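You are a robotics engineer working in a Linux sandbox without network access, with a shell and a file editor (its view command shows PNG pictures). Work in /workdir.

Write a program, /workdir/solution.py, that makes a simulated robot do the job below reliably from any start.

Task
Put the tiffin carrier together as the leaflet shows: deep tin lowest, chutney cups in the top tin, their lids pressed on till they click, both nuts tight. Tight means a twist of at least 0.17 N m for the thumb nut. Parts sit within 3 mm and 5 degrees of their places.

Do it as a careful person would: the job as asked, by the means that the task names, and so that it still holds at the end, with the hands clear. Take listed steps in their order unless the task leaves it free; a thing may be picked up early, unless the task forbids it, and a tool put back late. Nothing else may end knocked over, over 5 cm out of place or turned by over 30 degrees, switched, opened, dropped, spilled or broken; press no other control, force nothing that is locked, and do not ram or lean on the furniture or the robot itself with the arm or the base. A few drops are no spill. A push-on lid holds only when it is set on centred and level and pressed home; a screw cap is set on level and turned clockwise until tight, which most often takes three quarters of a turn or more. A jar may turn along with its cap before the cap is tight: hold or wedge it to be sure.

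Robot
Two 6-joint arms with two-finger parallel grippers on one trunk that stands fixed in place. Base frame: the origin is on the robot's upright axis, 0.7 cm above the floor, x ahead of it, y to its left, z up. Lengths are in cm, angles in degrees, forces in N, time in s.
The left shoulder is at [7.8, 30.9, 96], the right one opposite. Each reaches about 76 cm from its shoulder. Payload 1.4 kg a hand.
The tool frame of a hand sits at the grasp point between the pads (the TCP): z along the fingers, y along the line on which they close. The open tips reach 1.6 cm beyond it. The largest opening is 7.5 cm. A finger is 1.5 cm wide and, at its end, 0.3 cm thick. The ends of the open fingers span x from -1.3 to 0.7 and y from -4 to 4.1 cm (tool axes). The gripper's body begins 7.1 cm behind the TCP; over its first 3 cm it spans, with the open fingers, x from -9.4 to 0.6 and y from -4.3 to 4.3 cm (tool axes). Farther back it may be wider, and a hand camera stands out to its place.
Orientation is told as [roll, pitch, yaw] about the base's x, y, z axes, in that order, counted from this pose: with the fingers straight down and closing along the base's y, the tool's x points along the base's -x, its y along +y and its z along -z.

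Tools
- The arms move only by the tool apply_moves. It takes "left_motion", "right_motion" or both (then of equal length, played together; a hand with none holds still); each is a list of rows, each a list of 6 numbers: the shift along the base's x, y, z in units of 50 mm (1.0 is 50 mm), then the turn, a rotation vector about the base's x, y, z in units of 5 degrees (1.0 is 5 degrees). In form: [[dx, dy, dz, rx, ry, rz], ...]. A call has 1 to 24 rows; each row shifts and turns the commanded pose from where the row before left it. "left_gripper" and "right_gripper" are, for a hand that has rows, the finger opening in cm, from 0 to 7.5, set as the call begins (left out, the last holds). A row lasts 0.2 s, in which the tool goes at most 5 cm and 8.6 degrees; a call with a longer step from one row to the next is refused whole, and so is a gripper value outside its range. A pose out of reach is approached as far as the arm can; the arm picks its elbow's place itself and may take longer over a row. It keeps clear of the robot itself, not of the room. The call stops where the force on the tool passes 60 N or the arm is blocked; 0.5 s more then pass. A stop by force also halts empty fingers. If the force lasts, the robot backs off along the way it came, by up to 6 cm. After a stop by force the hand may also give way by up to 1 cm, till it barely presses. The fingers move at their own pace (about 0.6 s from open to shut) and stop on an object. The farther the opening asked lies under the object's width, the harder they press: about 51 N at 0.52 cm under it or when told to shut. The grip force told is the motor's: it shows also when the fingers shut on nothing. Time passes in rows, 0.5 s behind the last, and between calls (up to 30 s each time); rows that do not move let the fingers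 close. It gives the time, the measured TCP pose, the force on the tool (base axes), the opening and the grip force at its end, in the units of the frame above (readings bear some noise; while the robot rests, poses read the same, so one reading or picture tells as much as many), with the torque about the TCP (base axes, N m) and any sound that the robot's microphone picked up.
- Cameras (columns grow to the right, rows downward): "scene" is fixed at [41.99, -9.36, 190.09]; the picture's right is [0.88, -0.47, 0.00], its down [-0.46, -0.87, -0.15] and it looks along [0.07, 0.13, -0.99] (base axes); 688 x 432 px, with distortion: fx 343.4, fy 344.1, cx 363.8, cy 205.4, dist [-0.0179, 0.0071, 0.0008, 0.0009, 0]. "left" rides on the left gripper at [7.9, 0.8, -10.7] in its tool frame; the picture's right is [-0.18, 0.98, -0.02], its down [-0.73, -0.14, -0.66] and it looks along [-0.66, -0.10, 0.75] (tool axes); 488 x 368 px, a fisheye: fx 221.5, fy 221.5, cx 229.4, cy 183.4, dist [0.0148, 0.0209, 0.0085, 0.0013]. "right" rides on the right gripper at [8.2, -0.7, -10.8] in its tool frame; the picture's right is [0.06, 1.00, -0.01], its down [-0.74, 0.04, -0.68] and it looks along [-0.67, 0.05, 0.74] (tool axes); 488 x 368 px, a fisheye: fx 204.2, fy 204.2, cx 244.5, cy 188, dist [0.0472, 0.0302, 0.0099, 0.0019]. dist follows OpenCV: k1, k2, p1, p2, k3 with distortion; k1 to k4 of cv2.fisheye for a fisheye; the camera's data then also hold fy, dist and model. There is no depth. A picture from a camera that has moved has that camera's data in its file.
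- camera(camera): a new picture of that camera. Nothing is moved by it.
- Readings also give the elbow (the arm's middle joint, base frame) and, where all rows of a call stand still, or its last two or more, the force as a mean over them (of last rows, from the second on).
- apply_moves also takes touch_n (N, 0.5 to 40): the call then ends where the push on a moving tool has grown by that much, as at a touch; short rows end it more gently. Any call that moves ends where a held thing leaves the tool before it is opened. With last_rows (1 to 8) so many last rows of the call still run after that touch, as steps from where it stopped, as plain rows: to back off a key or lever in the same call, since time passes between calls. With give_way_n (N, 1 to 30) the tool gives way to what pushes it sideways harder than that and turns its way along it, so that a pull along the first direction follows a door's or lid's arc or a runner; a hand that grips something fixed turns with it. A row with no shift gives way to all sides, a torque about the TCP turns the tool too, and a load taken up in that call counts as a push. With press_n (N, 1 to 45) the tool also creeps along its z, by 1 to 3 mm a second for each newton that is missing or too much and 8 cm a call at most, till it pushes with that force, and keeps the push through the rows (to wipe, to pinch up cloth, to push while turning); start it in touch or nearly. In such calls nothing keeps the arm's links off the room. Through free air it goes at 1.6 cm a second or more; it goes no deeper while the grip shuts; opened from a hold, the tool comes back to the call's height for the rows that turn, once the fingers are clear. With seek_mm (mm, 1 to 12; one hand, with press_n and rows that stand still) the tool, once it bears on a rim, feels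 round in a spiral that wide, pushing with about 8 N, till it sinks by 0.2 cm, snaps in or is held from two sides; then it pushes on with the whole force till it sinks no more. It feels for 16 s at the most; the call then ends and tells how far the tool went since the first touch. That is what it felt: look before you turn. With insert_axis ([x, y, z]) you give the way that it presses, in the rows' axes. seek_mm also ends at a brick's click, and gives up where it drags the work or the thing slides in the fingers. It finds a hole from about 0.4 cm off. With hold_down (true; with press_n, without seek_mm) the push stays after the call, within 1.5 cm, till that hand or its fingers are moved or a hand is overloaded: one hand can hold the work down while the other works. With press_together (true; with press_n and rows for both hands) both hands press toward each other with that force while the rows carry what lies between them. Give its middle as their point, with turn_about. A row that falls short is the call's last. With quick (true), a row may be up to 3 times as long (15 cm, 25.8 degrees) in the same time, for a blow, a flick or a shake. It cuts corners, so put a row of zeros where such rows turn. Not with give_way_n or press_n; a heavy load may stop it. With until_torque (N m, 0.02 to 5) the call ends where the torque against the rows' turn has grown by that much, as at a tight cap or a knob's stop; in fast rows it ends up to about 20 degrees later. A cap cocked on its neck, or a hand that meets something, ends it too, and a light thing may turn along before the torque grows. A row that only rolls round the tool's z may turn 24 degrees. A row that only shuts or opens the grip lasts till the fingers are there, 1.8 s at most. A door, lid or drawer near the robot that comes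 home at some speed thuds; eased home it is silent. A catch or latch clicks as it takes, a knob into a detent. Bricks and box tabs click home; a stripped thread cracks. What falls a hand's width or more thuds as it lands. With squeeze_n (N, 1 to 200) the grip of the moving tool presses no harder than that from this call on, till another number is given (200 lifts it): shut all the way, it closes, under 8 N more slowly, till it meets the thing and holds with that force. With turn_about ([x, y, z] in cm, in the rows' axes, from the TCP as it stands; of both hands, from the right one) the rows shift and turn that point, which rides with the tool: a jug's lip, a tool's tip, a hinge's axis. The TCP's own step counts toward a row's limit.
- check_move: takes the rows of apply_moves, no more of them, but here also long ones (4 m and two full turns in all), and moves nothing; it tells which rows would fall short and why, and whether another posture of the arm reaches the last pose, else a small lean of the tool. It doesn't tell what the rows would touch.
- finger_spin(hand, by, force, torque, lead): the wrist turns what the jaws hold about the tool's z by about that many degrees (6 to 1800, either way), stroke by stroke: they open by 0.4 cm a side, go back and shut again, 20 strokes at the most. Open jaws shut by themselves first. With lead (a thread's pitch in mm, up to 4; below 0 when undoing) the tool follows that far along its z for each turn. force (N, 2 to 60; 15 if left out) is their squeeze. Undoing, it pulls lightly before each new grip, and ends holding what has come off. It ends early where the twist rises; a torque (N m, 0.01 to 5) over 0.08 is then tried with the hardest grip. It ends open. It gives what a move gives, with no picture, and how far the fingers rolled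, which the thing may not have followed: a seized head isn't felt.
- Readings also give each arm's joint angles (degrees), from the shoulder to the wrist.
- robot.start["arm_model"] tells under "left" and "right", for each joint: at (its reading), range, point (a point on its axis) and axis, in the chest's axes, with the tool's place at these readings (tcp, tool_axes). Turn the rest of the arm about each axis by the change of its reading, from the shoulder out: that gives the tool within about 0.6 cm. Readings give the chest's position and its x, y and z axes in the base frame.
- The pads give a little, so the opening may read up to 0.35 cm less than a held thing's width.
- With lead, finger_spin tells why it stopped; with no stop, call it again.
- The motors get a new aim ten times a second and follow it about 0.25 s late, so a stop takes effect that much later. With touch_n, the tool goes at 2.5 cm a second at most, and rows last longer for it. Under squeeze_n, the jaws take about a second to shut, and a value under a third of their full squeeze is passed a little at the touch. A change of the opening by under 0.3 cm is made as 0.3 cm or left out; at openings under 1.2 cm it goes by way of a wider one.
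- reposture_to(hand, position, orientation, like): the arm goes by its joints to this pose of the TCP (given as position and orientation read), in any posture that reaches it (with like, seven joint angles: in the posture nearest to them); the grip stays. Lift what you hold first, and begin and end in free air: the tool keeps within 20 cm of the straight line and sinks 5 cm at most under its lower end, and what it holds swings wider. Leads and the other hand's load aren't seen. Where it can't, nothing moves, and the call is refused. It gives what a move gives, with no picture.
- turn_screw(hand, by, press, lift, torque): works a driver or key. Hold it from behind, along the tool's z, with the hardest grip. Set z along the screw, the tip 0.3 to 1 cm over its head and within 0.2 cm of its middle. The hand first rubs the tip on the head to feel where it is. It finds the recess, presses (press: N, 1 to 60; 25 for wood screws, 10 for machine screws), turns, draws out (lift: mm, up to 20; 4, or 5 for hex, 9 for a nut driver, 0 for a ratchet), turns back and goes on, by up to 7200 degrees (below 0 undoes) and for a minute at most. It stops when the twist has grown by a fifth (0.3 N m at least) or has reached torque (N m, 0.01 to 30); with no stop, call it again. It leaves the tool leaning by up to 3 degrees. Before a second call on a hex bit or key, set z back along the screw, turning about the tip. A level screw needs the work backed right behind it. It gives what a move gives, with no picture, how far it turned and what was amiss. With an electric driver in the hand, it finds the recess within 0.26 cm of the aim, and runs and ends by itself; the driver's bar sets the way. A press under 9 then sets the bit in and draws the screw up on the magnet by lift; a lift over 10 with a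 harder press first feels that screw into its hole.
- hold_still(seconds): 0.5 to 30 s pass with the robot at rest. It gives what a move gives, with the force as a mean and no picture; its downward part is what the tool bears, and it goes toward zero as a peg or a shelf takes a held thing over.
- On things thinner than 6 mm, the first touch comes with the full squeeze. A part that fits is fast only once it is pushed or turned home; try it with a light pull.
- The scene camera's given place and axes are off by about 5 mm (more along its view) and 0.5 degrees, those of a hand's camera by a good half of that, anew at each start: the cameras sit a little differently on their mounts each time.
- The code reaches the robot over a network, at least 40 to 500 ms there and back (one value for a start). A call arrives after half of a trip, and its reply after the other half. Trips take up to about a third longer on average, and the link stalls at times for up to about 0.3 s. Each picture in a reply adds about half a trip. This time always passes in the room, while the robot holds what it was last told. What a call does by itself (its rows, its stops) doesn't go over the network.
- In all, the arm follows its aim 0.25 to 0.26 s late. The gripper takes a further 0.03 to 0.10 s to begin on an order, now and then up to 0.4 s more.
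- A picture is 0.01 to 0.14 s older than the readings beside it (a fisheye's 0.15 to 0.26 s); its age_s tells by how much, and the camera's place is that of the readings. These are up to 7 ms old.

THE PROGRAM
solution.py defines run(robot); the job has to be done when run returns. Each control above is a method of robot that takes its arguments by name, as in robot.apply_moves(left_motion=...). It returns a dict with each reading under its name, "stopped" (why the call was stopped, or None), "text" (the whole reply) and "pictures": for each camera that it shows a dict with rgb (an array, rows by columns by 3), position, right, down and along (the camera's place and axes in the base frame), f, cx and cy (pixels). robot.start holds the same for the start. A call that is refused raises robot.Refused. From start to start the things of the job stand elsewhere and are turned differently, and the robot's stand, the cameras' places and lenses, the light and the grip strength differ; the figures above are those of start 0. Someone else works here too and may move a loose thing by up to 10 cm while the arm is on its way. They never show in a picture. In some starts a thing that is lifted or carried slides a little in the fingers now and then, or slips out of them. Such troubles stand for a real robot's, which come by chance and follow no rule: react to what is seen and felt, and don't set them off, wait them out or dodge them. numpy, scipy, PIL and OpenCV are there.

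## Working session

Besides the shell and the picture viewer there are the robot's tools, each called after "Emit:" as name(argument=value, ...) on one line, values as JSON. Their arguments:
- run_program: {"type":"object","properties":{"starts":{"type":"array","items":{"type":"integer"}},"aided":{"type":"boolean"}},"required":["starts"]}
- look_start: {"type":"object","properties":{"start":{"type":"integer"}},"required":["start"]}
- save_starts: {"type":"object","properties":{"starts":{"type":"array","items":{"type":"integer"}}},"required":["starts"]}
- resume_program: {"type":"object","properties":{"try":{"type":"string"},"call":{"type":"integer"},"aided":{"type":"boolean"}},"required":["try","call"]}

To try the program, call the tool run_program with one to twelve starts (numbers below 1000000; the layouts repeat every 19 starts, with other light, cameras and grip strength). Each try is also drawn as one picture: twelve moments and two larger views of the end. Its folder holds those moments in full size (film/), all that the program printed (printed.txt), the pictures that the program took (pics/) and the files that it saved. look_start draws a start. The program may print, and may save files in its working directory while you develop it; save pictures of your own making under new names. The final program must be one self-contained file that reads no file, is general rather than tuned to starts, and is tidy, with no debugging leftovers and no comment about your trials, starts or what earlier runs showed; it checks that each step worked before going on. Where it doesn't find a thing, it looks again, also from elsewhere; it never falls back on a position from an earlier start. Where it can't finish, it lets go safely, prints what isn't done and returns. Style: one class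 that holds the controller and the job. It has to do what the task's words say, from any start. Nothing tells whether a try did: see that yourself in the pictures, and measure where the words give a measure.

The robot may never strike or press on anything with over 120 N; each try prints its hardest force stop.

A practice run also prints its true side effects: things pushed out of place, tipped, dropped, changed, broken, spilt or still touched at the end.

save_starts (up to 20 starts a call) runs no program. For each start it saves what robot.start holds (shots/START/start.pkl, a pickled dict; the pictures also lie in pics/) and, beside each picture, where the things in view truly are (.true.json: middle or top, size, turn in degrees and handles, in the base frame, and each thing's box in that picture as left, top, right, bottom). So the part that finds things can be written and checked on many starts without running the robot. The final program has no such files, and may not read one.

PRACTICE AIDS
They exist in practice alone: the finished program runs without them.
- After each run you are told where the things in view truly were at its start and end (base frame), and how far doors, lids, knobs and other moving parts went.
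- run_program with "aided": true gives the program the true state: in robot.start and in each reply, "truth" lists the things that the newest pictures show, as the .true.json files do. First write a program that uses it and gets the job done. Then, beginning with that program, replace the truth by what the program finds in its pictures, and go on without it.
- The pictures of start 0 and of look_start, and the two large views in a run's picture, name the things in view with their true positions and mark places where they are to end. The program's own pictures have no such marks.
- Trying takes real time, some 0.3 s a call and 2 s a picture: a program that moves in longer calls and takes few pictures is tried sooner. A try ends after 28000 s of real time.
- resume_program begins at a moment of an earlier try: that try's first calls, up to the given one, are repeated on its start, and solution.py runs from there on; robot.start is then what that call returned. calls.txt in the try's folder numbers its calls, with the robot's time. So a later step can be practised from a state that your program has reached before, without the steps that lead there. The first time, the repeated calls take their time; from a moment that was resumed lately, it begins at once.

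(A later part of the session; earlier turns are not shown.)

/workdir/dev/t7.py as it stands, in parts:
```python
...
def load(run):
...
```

```bash
cd /workdir/dev; cat t6.py t7.py x2.py x3.py mont.py; python3 -c "
import pickle;print(pickle.load(open('G.pkl','rb')));print(pickle.load(open('mounts.pkl','rb')))"
```

```text
from fit0 import *
def toolcam(p,last,c):
    cam=Cam(p); Rt=rpy(last[c+'_orientation']); pt=np.array(last[c+'_position'])
    cam.R=Rt.T@cam.R; cam.t=Rt.T@(cam.t-pt); prep(cam); cam.w=last[c+'_width']; return cam
V=[];grp=[]
for run in ('005_start0','005_start7','005_start10'):
    L,P=pics(run)
    for h in ('left','right'):
        for k in [k for k,v in P.items() if v[0]==h][:8]:
            V.append(toolcam(P[k][1],P[k][2],h)); grp.append(run+h)
for s in range(1,19):
    if s in (7,10): continue
    st=pickle.load(open(f'../shots/{s}/start.pkl','rb'))
    for h in ('left','right'): V.append(toolcam(st['pictures'][h],st,h)); grp.append(f'{s}{h}')
names=sorted(set(grp)); gi=[names.index(g) for g in grp]
G=np.array([.6,.12,1.3, .6,-1.4, 2.2,-5.3, 2.3,-6.4,  -.9,1.3,0, -5,-4.5,0, 0.25,0])
def seg(a,b,n,m=.08):
    a=np.array(a,float);b=np.array(b,float);X=a+np.linspace(m,1-m,n)[:,None]*(b-a); return X,X+(b-a)*.001,np.zeros(n,int)
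def finger(g,w,eye):
    parts=[];vis=[]
    for sg in (1,-1):
        v=[[g[0],sg*(w/2+g[1+2*i]),g[2+2*i]] for i in range(4)]
        for a,b,n in zip(v,v[1:],(10,12,2)): parts.append(seg(a,b,n)); vis+= [1]*n
        parts.append(seg([g[9],sg*(w/2+g[11]),g[10]],[g[12],sg*(w/2+g[14]),g[13]],16,.15)); vis+=[w>3.5 and w/2-sg*eye[1]>1]*16
        parts.append(seg([g[0],sg*(w/2),g[2]+g[16]],[g[0],sg*(w/2+g[15]*.5),g[2]+g[16]],2,.3)); vis+=[1]*2
    return cat(parts)+[np.array(vis,float)]
M=np.zeros((len(names),6))
def one(cam,g,m):
    X,Xt,k,vis=finger(g,cam.w,cam.t); R,t=corrected(cam,m); return (X-t)@R,(Xt-t)@R,k,vis
for it in range(3):
    for j in range(len(names)):
        vs=[v for v,i in zip(V,gi) if i==j]
        M[j],e,W,C=solve(vs,lambda m:[one(v,G,m) for v in vs],M[j],[.3]*3+[.3]*3,(10,6,4,3,2) if it==0 else (3,2),p0=np.zeros(6))
    n=len(G)
    sub=list(range(0,len(V)))
    p=np.r_[G,M.ravel()]
    p,e,W,C=solve(V,lambda p:[one(v,p[:n],p[n+6*i:n+6*i+6]) for v,i in zip(V,gi)],p,[.3,.2,.3,.3,1,.5,1,.5,0,.5,0,.1,1,0,.3,0,0]+[.1,.1,.1,.1,.1,.1]*len(names),(2,),p0=np.r_[G,0*M.ravel()])
    G=p[:n];M=p[n:].reshape(-1,6); print(G.round(2),np.median(np.abs(e[W>.5])).round(2),M.mean(0).round(2),M.std(0).round(2))
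ims=[]
for k in (0,2,9,20,50,61):
    im=big(V[k].rgb,3); X,_,_,vis=one(V[k],G,M[gi[k]]); draw(im,V[k].pix(X[vis>0]),3); ims.append(im[400:950,250:1150])
save('../v/a.png',ims,2)
pickle.dump((names,M),open('mounts.pkl','wb'))
from geo import *
import os
g=dict(G0)
if os.path.exists('G.pkl'): g.update(pickle.load(open('G.pkl','rb')))
names,M=pickle.load(open('mounts.pkl','rb'))
def things(T):
    S=np.mean([T[0]['size'][0]/16,T[0]['size'][2]/16,T[1]['size'][0]/15.55,T[0]['size'][1]/11.65]); out=[]
    for t in T:
        if 'board' in t['name'] or t['tilt']>0: continue
        H={'tiffin frame':16,'deep tiffin tin':5.6,'shallow tiffin tin':3.85,'top tiffin tin':5,'tiffin lid':2.48,'tiffin handle':4.93,'chutney cup':3.1,'cup lid':.87,'thumb nut':1.35}[t['name']]
        z=(t['foot_top_z'][0]+t['foot_top_z'][1]+t['centre'][2])/3-H*S/2
        out.append((t['name'],Rot.from_euler('z',t['yaw'],degrees=True).as_matrix(),np.array([*t['centre'][:2],z])))
    return S,out
def world(S,TH,g,eye,occl=True):
    P=[];sol=[];lab=[]
    for j,(n,R,t) in enumerate(TH):
        e=(eye-t)@R/S; E,so=shape(n,g,e); X,Tn,pol=cat(E); P.append((S*X@R.T+t,Tn@R.T,pol)); sol.append(so); lab+=[(j,k) for k,x in enumerate(E) for _ in x[0]]
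    X,Tn,pol=cat(P); vis=np.ones(len(X),bool)
    if occl:
        for (n,R,t),so in zip(TH,sol): vis&=~hidden((X-t)@R/S,(eye-t)@R/S,so)
    return X,Tn,pol,vis,np.array(lab)
def load(run):
    L,P=pics(run); S,TH=things(L[0][2]['truth']); out=[]
    for i,(c,p,last,_) in P.items():
        if c=='scene': continue
        cam=Cam(p); prep(cam); cam.S,cam.TH,cam.last,cam.hand,cam.run,cam.i=S,TH,last,c,run,i
        Rt=rpy(last[c+'_orientation']); pt=np.array(last[c+'_position'])
        if run+c in names: cam.R,cam.t=corrected(cam,M[names.index(run+c)])
        cam.ok[handmask(cam,Rt,pt,last[c+'_width'])>0]=0; out.append(cam)
    return out
def camfit(cam,g,q0=None):
    X,Tn,pol,vis,lab=world(cam.S,cam.TH,g,cam.t)
    def model(p):
        R,t=corrected(cam,p); return [((X-t)@R,(X+.01*Tn-t)@R,pol,vis*1.)]
    if q0 is None:
        gx=cv2.Sobel(cam.im,cv2.CV_32F,1,0)/8; gy=cv2.Sobel(cam.im,cv2.CV_32F,0,1)/8
        O=np.stack([cv2.dilate(np.linalg.norm(gx*np.cos(a)+gy*np.sin(a),axis=2).clip(0,25)*cam.ok,np.ones((3,3))) for a in np.arange(8)*np.pi/8]); O-=O.mean(0)*.7
        A,At,_,_=model(np.zeros(6))[0]; uv=cam.pix(A); t=cam.pix(At)-uv; o=np.round(np.arctan2(-t[:,0],t[:,1])/(np.pi/8)).astype(int)%8
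        k=np.flatnonzero(vis&inside(cam,uv))[::2]
        J=np.stack([(cam.pix(model(.01*np.eye(6)[j])[0][0][k])-uv[k])/.01 for j in range(6)],-1)
        rng=np.random.default_rng(0); Hy=np.zeros((1,6)); sg=np.array([3,3,2,.4,.4,.4])
        for it,f in enumerate((1,.25,.1)):
            Hy=Hy[rng.integers(len(Hy),size=6000)]+rng.normal(size=(6000,6))*sg*f
            u=(uv[k]+np.einsum('nij,hj->hni',J,Hy)).round().astype(int); sc=O[o[k],u[...,1].clip(0,367),u[...,0].clip(0,487)].sum(1)
            Hy=Hy[np.argsort(-sc)[:20]]
        q0=Hy[0]
    q,e,W,C=solve([cam],model,q0,[3,3,3,.7,.7,.7],(5,3,2,2),p0=np.zeros(6))
    R,t=corrected(cam,q); X,Tn,pol,vis,lab=world(cam.S,cam.TH,g,t)
    q,e,W,C=solve([cam],model,q,[3,3,3,.7,.7,.7],(2,2),p0=np.zeros(6))
    cam.q=q; cam.C=C; cam.good=(W*(np.abs(e)<1)).sum(); cam.frac=cam.good/max(1,(vis&inside(cam,cam.pix(model(q)[0][0]))).sum())
    return model(q)[0][0][vis]
if __name__=='__main__':
    V=[c for r in ('004_start2','005_start0','005_start7','005_start10') for c in load(r)]
    for cam in V: camfit(cam,g)
    print([(int(c.good),round(c.frac,2)) for c in V])
    pickle.dump([c.q for c in V],open('q.pkl','wb'))
    keys=[k for k in g if k not in ('Hd','Hs','Ht','FH','cH','lH','nH','LH')]
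    for it in range(4):
        H=np.zeros((len(keys),)*2); b=np.zeros(len(keys))
        for cam in V:
            if cam.frac<.45 or cam.good<80: continue
            R,t=corrected(cam,cam.q); X,Tn,pol,vis,lab=world(cam.S,cam.TH,g,t)
            q,n,wt=match(cam,(X-t)@R,(X+.01*Tn-t)@R,pol,3 if it<2 else 2); wt=wt*vis*np.clip(18/np.linalg.norm(X-t,axis=1),0,1)**2
            def res(X,q6): R,t=corrected(cam,q6); return ((cam.pix((X-t)@R)-q)*n).sum(1)
            r=res(X,cam.q); wt=wt/(1+(r/(1.5 if it<2 else .8))**2)**2
            Jc=np.stack([(res(X,cam.q+1e-3*np.eye(6)[j])-r)/1e-3 for j in range(6)],1)
            Jo=np.stack([(res(X+1e-3*np.eye(3)[j],cam.q)-r)/1e-3 for j in range(3)],1)
            Jc=np.concatenate([Jc]+[Jo*(lab[:,:1]==j)*.04 for j in range(len(cam.TH))],1)
            Jg=np.stack([(res(world(cam.S,cam.TH,{**g,k:g[k]+1e-3},t,False)[0],cam.q)-r)/1e-3 for k in keys],1)
            A=(Jc*wt[:,None]).T; Hi=np.linalg.inv(A@Jc+np.diag([.1]*6+[1]*(Jc.shape[1]-6))); B=A@Jg
            H+=(Jg*wt[:,None]).T@Jg-B.T@Hi@B; b+=Jg.T@(wt*r)-B.T@Hi@(A@r)
        d=-np.linalg.solve(H+np.diag([.01 if k=='seata' else 10 for k in keys]),b)
        for k,x in zip(keys,d): g[k]+=1.4*x
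        for cam in V: camfit(cam,g,cam.q)
        print({k:round(float(g[k]),2) for k in keys},np.mean([c.frac for c in V]))
    pickle.dump(g,open('G.pkl','wb')); pickle.dump([c.q for c in V],open('q.pkl','wb'))
    ims=[]
    for cam in [c for c in V if c.run=='004_start2' and c.i in (26,34,42,52,68,82)]:
        im=big(cam.rgb,2); draw(im,cam.pix(camfit(cam,g,cam.q)),2,r=1); ims.append(im[:520,100:900])
    save('../v/a.png',ims,2)
def run(robot):
    x = Y(robot); T = x.T
    def view(h, name, i, dz, dr, daz, tilt, dt=0):
        t = T[name][i]; c = np.array(t['centre']); top = t['foot_top_z'][1]
        a = x.az(h, c); u = np.array([math.cos(math.radians(a + daz)), math.sin(math.radians(a + daz)), 0]); v = np.array([-u[1], u[0], 0])
        p = np.array([c[0], c[1], top + dz]) + dr * u + dt * v
        R = ori(a + daz, tilt)
        hi = x.cmd[h][0].copy(); hi[2] = max(hi[2], 87); x.go(h, hi, x.cmd[h][1])
        if x.go(h, [p[0], p[1], max(p[2], 87)], R) is None: return
        x.go(h, p, R, pad=2); x.cam(h)
    # the grippers look at each other
    x.go('left', [36, 12, 100], ori(0, 0)); x.go('right', [27, -16, 103], ori(90, 20)); x.cam('right'); x.cam('scene')
    x.go('left', [36, 12, 100], ori(0, 0), grip=0, pad=4); x.cam('right')
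    x.go('left', [36, 10, 100], ori(-90, 0), pad=2); x.cam('right'); x.cam('left')
    x.go('left', [36, 10, 100], ori(-90, 0), grip=7.5, pad=4); x.cam('right'); x.cam('left')
    x.go('left', [36, 14, 100], ori(0, 0)); x.go('left', [36, 14, 100], ori(80, 0), pad=2); x.cam('right'); x.cam('scene')
    x.go('left', [36, 30, 95], ori(0, 0))
    x.go('right', [34, -30, 95], ori(0, 0))
    view('left', 'deep tiffin tin', 0, 5, 2, 0, 10)
    view('left', 'deep tiffin tin', 0, 3, -6, 0, 25)
    view('left', 'top tiffin tin', 0, 6, 0, 0, 30)
    view('left', 'top tiffin tin', 0, 3.5, -3, 0, 22)
    view('left', 'tiffin lid', 0, 7.5, 0, 0, 22)
    view('left', 'tiffin lid', 0, 6.5, -2, 0, 28)
    x.go('left', [50, 28, 92], ori(0, 25))
    x.go('left', [30, 40, 97], ori(0, 0))
    view('right', 'tiffin handle', 0, 4, 0, 0, 20)
    view('right', 'tiffin handle', 0, 1.5, -4, 0, 30)
    view('right', 'cup lid', 1, 2.5, 2, 0, 10)
    view('right', 'cup lid', 1, 2.5, 0, 0, 35)
    view('right', 'chutney cup', 1, 2.5, 2, 0, 10)
    view('right', 'chutney cup', 1, 0.5, 0, 0, 40)
    view('right', 'thumb nut', 0, 2, 3, 0, 0)
    view('right', 'thumb nut', 0, 1.2, 2, 0, 45)
    x.go('right', [34, -40, 88], ori(0, 20))
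    x.go('right', [38, -20, 97], ori(20, 20))
    c = np.array(T['tiffin frame'][0]['centre'])
    x.go('right', [c[0] - 8, c[1] - 3, 95], ori(15, 20), pad=2); x.cam('right')
    x.go('right', [c[0] - 2, c[1] - 7, 93], ori(15, 20), pad=2); x.cam('right')
    x.go('right', [c[0] - 9, c[1] - 2, 93], ori(10, 25), pad=2)
    x.go('right', [c[0] - 9, c[1] - 2, 84], ori(10, 25), pad=2); x.cam('right')
    x.go('right', [c[0] - 9, c[1] - 2, 93], ori(10, 25), pad=2)
    # small steps
    p = np.array([45, -14, 94.]); R = ori(20, 20)
    x.go('right', p, R, pad=2)
    for ax in range(3):
        for d in [.1] * 6 + [-.1] * 12 + [.1] * 6:
            p[ax] += d; x.go('right', p, R)
    x.save()
def run(robot):
    x = Y(robot); T = x.T
    rng = np.random.default_rng(int(T['tiffin frame'][0]['centre'][0] * 10))
    park = {'left': ([22, 50, 100], ori(40, 0)), 'right': ([22, -50, 100], ori(-40, 0))}
    for h in park: x.go(h, *park[h])
    x.cam('scene')
    for h, sg in (('left', 1), ('right', -1)):
        n = 0
        while n < 16:
            az = sg * rng.uniform(-45, 10); r = rng.uniform(28, 56); p = np.array([6 + r * math.cos(math.radians(az)), sg * 30 + r * math.sin(math.radians(az)), rng.uniform(94, 99)])
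            R = Rot.from_euler('z', az + rng.uniform(-75, 75), degrees=True).as_matrix() @ Rot.from_euler('xy', [rng.uniform(-15, 15), -rng.uniform(-15, 30)], degrees=True).as_matrix() @ R0
            if p[0] < 36: continue
            q, ok = x.arm[h].ik(p, R, x.q(h))
            if not ok or q[3] > 84 or q[2] < 30: continue
            if x.go(h, p, R, pad=1, grip=[7.5, 4, 0, 2][n % 4]) is None: continue
            x.cam(h); n += 1
        x.go(h, [34, sg * 35, 100], ori(0, 5)); x.go(h, *park[h], grip=7.5)
    x.go('right', [32, -25, 105], ori(40, 20)); x.go('right', [32, -15, 112], ori(90, 35))
    x.go('left', [34, 20, 97], ori(-20, 0))
    for a, g in ((0, 7.5), (0, 0), (-90, 0), (-90, 7.5), (-45, 7.5), (50, 7.5)):
        x.go('left', [34, 3, 97], ori(a, 0), grip=g, pad=3); x.cam('right')
    x.save()
import sys
from PIL import Image
def mont(files, out, cols=2, scale=1.5, crop=None):
    ims=[Image.open(f).convert('RGB') for f in files]
    if crop: ims=[i.crop(crop) for i in ims]
    ims=[i.resize((int(i.width*scale),int(i.height*scale)),Image.BICUBIC) for i in ims]
    w=max(i.width for i in ims);h=max(i.height for i in ims)
    W=Image.new('RGB',(w*cols,h*((len(ims)+cols-1)//cols)))
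    for k,i in enumerate(ims): W.paste(i,(w*(k%cols),h*(k//cols)))
    W.save(out)
if __name__=='__main__':
    out,cols,scale=sys.argv[1],int(sys.argv[2]),float(sys.argv[3])
    a=sys.argv[4:];crop=None
    if ',' in a[0]: crop=tuple(map(int,a[0].split(',')));a=a[1:]
    mont(a,out,cols,scale,crop)
{'Ro': np.float64(5.910188323789054), 'Ri': np.float64(5.60212613446152), 'band': np.float64(1.2903498059164868), 'Rb': np.float64(5.468109621704285), 'Rf': np.float64(5.759633155731346), 'zf': np.float64(0.3793749398067402), 'L': np.float64(6.949786020654727), 'ro': np.float64(0.8149711205378388), 'rh': np.float64(0.33645689817601987), 'lugz': np.float64(0.8159774886354124), 'Hd': 5.6, 'Hs': 3.85, 'Ht': 5.0, 'Fr': np.float64(5.769940015737851), 'Fz': np.float64(1.272451987693119), 'rod': np.float64(0.27526397196979696), 'tab': np.float64(1.1372538371056762), 'tabz': np.float64(0.3025943580959661), 'tabx': np.float64(7.996763660459146), 'FH': 16.0, 'Lr': np.float64(5.8400870503175835), 'Lz': np.float64(0.7781912153416833), 'Li': np.float64(4.328315080480457), 'Liz': np.float64(0.720583132277877), 'Llz': np.float64(0.7727834573134325), 'Lk': np.float64(0.9499117898609605), 'LH': 2.48, 'hz': np.float64(0.3192444587696086), 'hr': np.float64(0.9835349107847272), 'hh': np.float64(0.3390424805952523), 'hw': np.float64(1.014803654352432), 'hu': np.float64(3.4400795504643593), 'bar': np.float64(0.6686245851725474), 'barz': np.float64(4.18786034453252), 'cR': np.float64(1.949914858675113), 'cI': np.float64(1.7822369778363372), 'cH': 3.1, 'lR': np.float64(2.1201364868103205), 'lH': 0.87, 'nR': np.float64(1.2113704853095328), 'nH': 1.35, 'nZ': np.float64(0.491619071278902), 'nh': np.float64(0.29391840982031214), 'seat': np.float64(2.9283469426090805), 'seatr': np.float64(2.0731345755362303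), 'seatR': np.float64(2.1934753546565573), 'seatz': np.float64(0.372718295953432), 'seata': np.float64(89.52769705635667)}
(['005_start0left', '005_start0right', '005_start10left', '005_start10right', '005_start7left', '005_start7right', '11left', '11right', '12left', '12right', '13left', '13right', '14left', '14right', '15left', '15right', '16left', '16right', '17left', '17right', '18left', '18right', '1left', '1right', '2left', '2right', '3left', '3right', '4left', '4right', '5left', '5right', '6left', '6right', '8left', '8right', '9left', '9right'], array([[ 4.39899259e-02,  9.32482866e-02,  2.02836137e-02,
         2.51202263e-01, -1.35833033e-01, -1.49562389e-01],
       [ 5.48736701e-02,  1.19142189e-02, -3.77025258e-02,
         6.99306382e-02, -2.26582079e-01, -3.91958864e-02],
       [ 1.79237284e-02,  7.26273077e-02, -9.04611390e-03,
         2.35990011e-01, -1.29435054e-01, -1.00665722e-01],
       [-2.63846373e-02, -1.58104900e-02,  3.22906535e-02,
        -1.19094340e-01,  1.92496801e-01,  1.33269507e-01],
       [ 2.41853981e-04,  3.13557709e-02,  2.80080882e-02,
         7.46379264e-02,  6.56718240e-02,  3.14281343e-01],
       [ 2.37225015e-02,  1.05896030e-01, -1.39782367e-02,
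         3.44727666e-01, -1.36856384e-01,  1.15926948e-01],
       [ 1.77012251e-02, -2.12022705e-02, -2.19523397e-03,
        -7.04476189e-02, -8.58904402e-02, -7.87431694e-03],
       [-2.66419336e-02, -5.57126480e-02,  4.46848823e-02,
        -2.50129776e-01,  1.48994683e-01,  1.01757370e-01],
       [ 6.12925681e-02,  2.28373225e-02, -8.96798402e-03,
         1.03692178e-01, -3.33066395e-01, -1.31030562e-01],
       [ 2.85459306e-02,  1.51199135e-02,  8.96682360e-04,
         4.14292085e-02, -1.49197408e-01, -6.08249802e-02],
       [-2.81176896e-02,  8.15735789e-03,  3.33959293e-03,
         2.60874832e-02,  1.51726710e-01,  6.75473188e-03],
       [-3.10073412e-02, -1.83989934e-02,  2.16539582e-02,
        -1.04048321e-01,  1.28456804e-01,  1.69888691e-03],
       [ 6.73654428e-04,  3.72244171e-02, -1.05412525e-02,
         1.40419525e-01,  3.82011317e-02, -8.20943566e-03],
       [ 3.84581371e-02, -9.14872440e-04,  1.47910783e-02,
        -2.68883590e-02, -2.43086011e-01, -1.37244931e-01],
       [-1.44401925e-02, -2.32309304e-02,  8.94006525e-03,
        -1.12569257e-01,  1.56866382e-02,  5.96349806e-02],
       [-3.81530728e-02, -2.71593297e-02,  2.42421199e-02,
        -1.35296120e-01,  2.05849935e-01,  8.46548226e-02],
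       [-2.71606669e-03, -4.30645795e-03, -7.26059189e-03,
         5.33236069e-03, -1.79849867e-03, -6.60615971e-02],
       [-4.14561267e-02, -6.95557355e-02,  3.41773178e-02,
        -3.12508638e-01,  2.29363580e-01,  2.94579563e-02],
       [-5.75458134e-02, -7.98860482e-03,  2.83078600e-03,
        -3.35730710e-02,  3.41041334e-01,  9.50305877e-02],
       [-6.68775252e-02,  7.71402679e-02, -3.28540989e-02,
         3.11139865e-01,  3.84549475e-01,  1.66897602e-01],
       [-8.45478807e-03,  1.66988950e-02, -3.27708613e-03,
         7.70061781e-02, -4.26085893e-03, -3.40239183e-02],
       [ 5.32663032e-02,  6.53541710e-03,  1.22970847e-02,
        -7.92127528e-03, -2.41253730e-01, -1.12964885e-01],
       [-4.30926693e-02,  7.17056372e-02, -2.61507418e-02,
         2.98398244e-01,  2.15266317e-01,  6.64219812e-02],
       [ 2.94346836e-02, -4.07438268e-02,  2.91957871e-02,
        -1.87521718e-01, -1.49047165e-01, -1.06415593e-01],
       [ 3.38963961e-02, -2.58210841e-02,  6.42271058e-03,
        -1.23028314e-01, -2.33460202e-01, -1.48785278e-01],
       [ 2.48105365e-02,  1.15900985e-02, -2.32973369e-02,
         8.54066275e-02, -1.17117564e-01, -9.96281399e-02],
       [-2.16829194e-02, -9.48565585e-02,  4.62302478e-02,
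        -4.19230292e-01,  1.00973520e-01,  1.01489044e-02],
       [-8.39724117e-04,  8.94357307e-03, -1.15745587e-02,
         6.48957714e-02,  3.09007530e-02,  7.22415622e-02],
       [ 1.12207360e-02,  5.90288046e-02, -5.14684814e-03,
         2.22218027e-01, -7.10420614e-02, -3.98377559e-02],
       [-3.08354419e-02, -7.11121624e-02,  1.66500602e-02,
        -2.87997145e-01,  1.22670598e-01,  3.02958437e-03],
       [ 6.79857901e-02, -2.21485886e-02, -1.75353061e-02,
        -6.67207330e-02, -3.90367710e-01, -5.93168775e-02],
       [-1.52549644e-02, -2.14217087e-03,  1.37061394e-02,
        -3.62512500e-02,  7.10273832e-02, -6.43289329e-02],
       [-1.96390450e-02,  2.56948972e-02, -3.51961814e-03,
         1.02295781e-01,  9.79383404e-02,  6.41986777e-02],
       [-1.03812968e-02, -6.67847666e-02,  2.18092200e-02,
        -2.55910468e-01,  6.60256210e-02,  2.33606385e-02],
       [ 1.70128702e-02, -1.47815976e-02, -1.48194624e-03,
        -3.34519728e-02, -6.91558686e-02, -7.29359412e-02],
       [-2.77632760e-02,  1.35560505e-02, -8.23758688e-03,
         6.12621901e-02,  2.11484313e-01,  1.27227743e-01],
       [-1.12461318e-02, -4.22326309e-03,  1.47816758e-02,
        -3.65905296e-02,  3.38220929e-02, -2.61430169e-02],
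       [ 3.87691056e-02, -1.31561510e-02,  9.32351038e-03,
        -7.72420395e-02, -2.00966442e-01, -1.49068517e-01]]))
```

```bash
cd /workdir; ls runs/004_start2/pics | grep png | tr '\n' ' '; python3 - <<'E'
import pickle
st=pickle.load(open('shots/0/start.pkl','rb'))
print(st.keys())
import json
T=json.load(open([f for f in __import__('glob').glob('shots/0/pics/*scene*.true.json')][0]))
print(T if isinstance(T,dict) else T[:3])
E
```

```text
000_left.png 000_right.png 000_scene.png 004_right.png 005_scene.png 007_right.png 010_right.png 011_left.png 013_right.png 014_left.png 018_right.png 019_scene.png 026_left.png 031_left.png 036_left.png 040_left.png 045_left.png 049_left.png 057_right.png 061_right.png 066_right.png 071_right.png 075_right.png 080_right.png 085_right.png 090_right.png 095_right.png 097_right.png 100_right.png dict_keys(['stopped', 'text', 'time_s', 'left_position', 'left_orientation', 'left_ft_force', 'left_moment', 'left_width', 'left_grip_force', 'left_joint angles', 'left_elbow', 'right_position', 'right_orientation', 'right_ft_force', 'right_moment', 'right_width', 'right_grip_force', 'right_joint angles', 'right_elbow', 'chest position', 'chest axes', 'pictures', 'arm_model'])
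{'time_s': 0.0, 'things': [{'name': 'tiffin frame', 'centre': [59.6, -3.3, 81.5], 'size': [16.2, 11.8, 16.2], 'yaw': -103.0, 'tilt': 0, 'foot_top_z': [73.3, 89.6], 'box': [386, 187, 420, 241]}, {'name': 'deep tiffin tin', 'centre': [52.1, 32.5, 76.9], 'size': [15.8, 11.8, 5.7], 'yaw': -72.0, 'tilt': 0, 'foot_top_z': [74.1, 79.8], 'box': [317, 116, 353, 154]}, {'name': 'shallow tiffin tin', 'centre': [53.7, 17.7, 76.1], 'size': [15.8, 11.8, 3.9], 'yaw': -2.0, 'tilt': 0, 'foot_top_z': [74.1, 78.0], 'box': [338, 153, 380, 189]}, {'name': 'top tiffin tin', 'centre': [69.4, 14.0, 76.7], 'size': [15.8, 11.8, 5.1], 'yaw': -49.0, 'tilt': 0, 'foot_top_z': [74.1, 79.2], 'box': [383, 139, 427, 177]}, {'name': 'tiffin lid', 'centre': [71.3, 32.0, 75.4], 'size': [15.8, 11.7, 2.5], 'yaw': 124.0, 'tilt': 0, 'foot_top_z': [74.1, 76.7], 'box': [365, 99, 404, 131]}, {'name': 'tiffin handle', 'centre': [66.0, -29.2, 76.6], 'size': [16.2, 2.1, 5.0], 'yaw': 89.0, 'tilt': 0, 'foot_top_z': [74.1, 79.1], 'box': [444, 254, 471, 299]}, {'name': 'chutney cup', 'centre': [48.9, -29.3, 75.7], 'size': [3.9, 3.9, 3.1], 'yaw': 32.0, 'tilt': 0, 'foot_top_z': [74.1, 77.3], 'box': [407, 295, 420, 309]}, {'name': 'chutney cup', 'centre': [41.0, -32.8, 74.9], 'size': [3.9, 3.9, 3.1], 'yaw': 67.0, 'tilt': 0, 'foot_top_z': [73.3, 76.5], 'box': [391, 317, 404, 330]}, {'name': 'chutney cup', 'centre': [48.3, -3.1, 74.9], 'size': [3.9, 3.9, 3.1], 'yaw': -180.0, 'tilt': 0, 'foot_top_z': [73.3, 76.5], 'box': [368, 226, 380, 238]}, {'name': 'cup lid', 'centre': [50.8, -18.9, 74.6], 'size': [4.4, 4.4, 0.9], 'yaw': 63.0, 'tilt': 0, 'foot_top_z': [74.1, 75.0], 'box': [397, 264, 410, 277]}, {'name': 'cup lid', 'centre': [55.4, -27.7, 74.6], 'size': [4.4, 4.4, 0.9], 'yaw': -107.0, 'tilt': 0, 'foot_top_z': [74.1, 75.0],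 'box': [421, 281, 435, 294]}, {'name': 'cup lid', 'centre': [50.3, -35.1, 74.6], 'size': [4.4, 4.4, 0.9], 'yaw': 90.0, 'tilt': 0, 'foot_top_z': [74.1, 75.0], 'box': [418, 308, 432, 323]}, {'name': 'thumb nut', 'centre': [42.4, -10.8, 74.0], 'size': [2.5, 2.5, 1.4], 'yaw': -60.0, 'tilt': 0, 'foot_top_z': [73.3, 74.7], 'box': [366, 257, 373, 265]}, {'name': 'thumb nut', 'centre': [54.2, -43.8, 74.0], 'size': [2.5, 2.5, 1.4], 'yaw': -149.0, 'tilt': 0, 'foot_top_z': [73.3, 74.7], 'box': [445, 329, 453, 339]}, {'name': 'cup board', 'centre': [57.9, -26.2, 73.7], 'size': [23.8, 25.2, 0.8], 'yaw': -94.0, 'tilt': 0, 'foot_top_z': [73.3, 74.1], 'box': [383, 232, 482, 329]}]}
```

```bash
cd /workdir; P=runs/004_start2/pics; python3 dev/mont.py v/m0.png 3 1.3 $P/026_left.png $P/036_left.png $P/040_left.png $P/049_left.png $P/061_right.png $P/071_right.png $P/080_right.png $P/090_right.png $P/100_right.png
```

```text
(no output)
```

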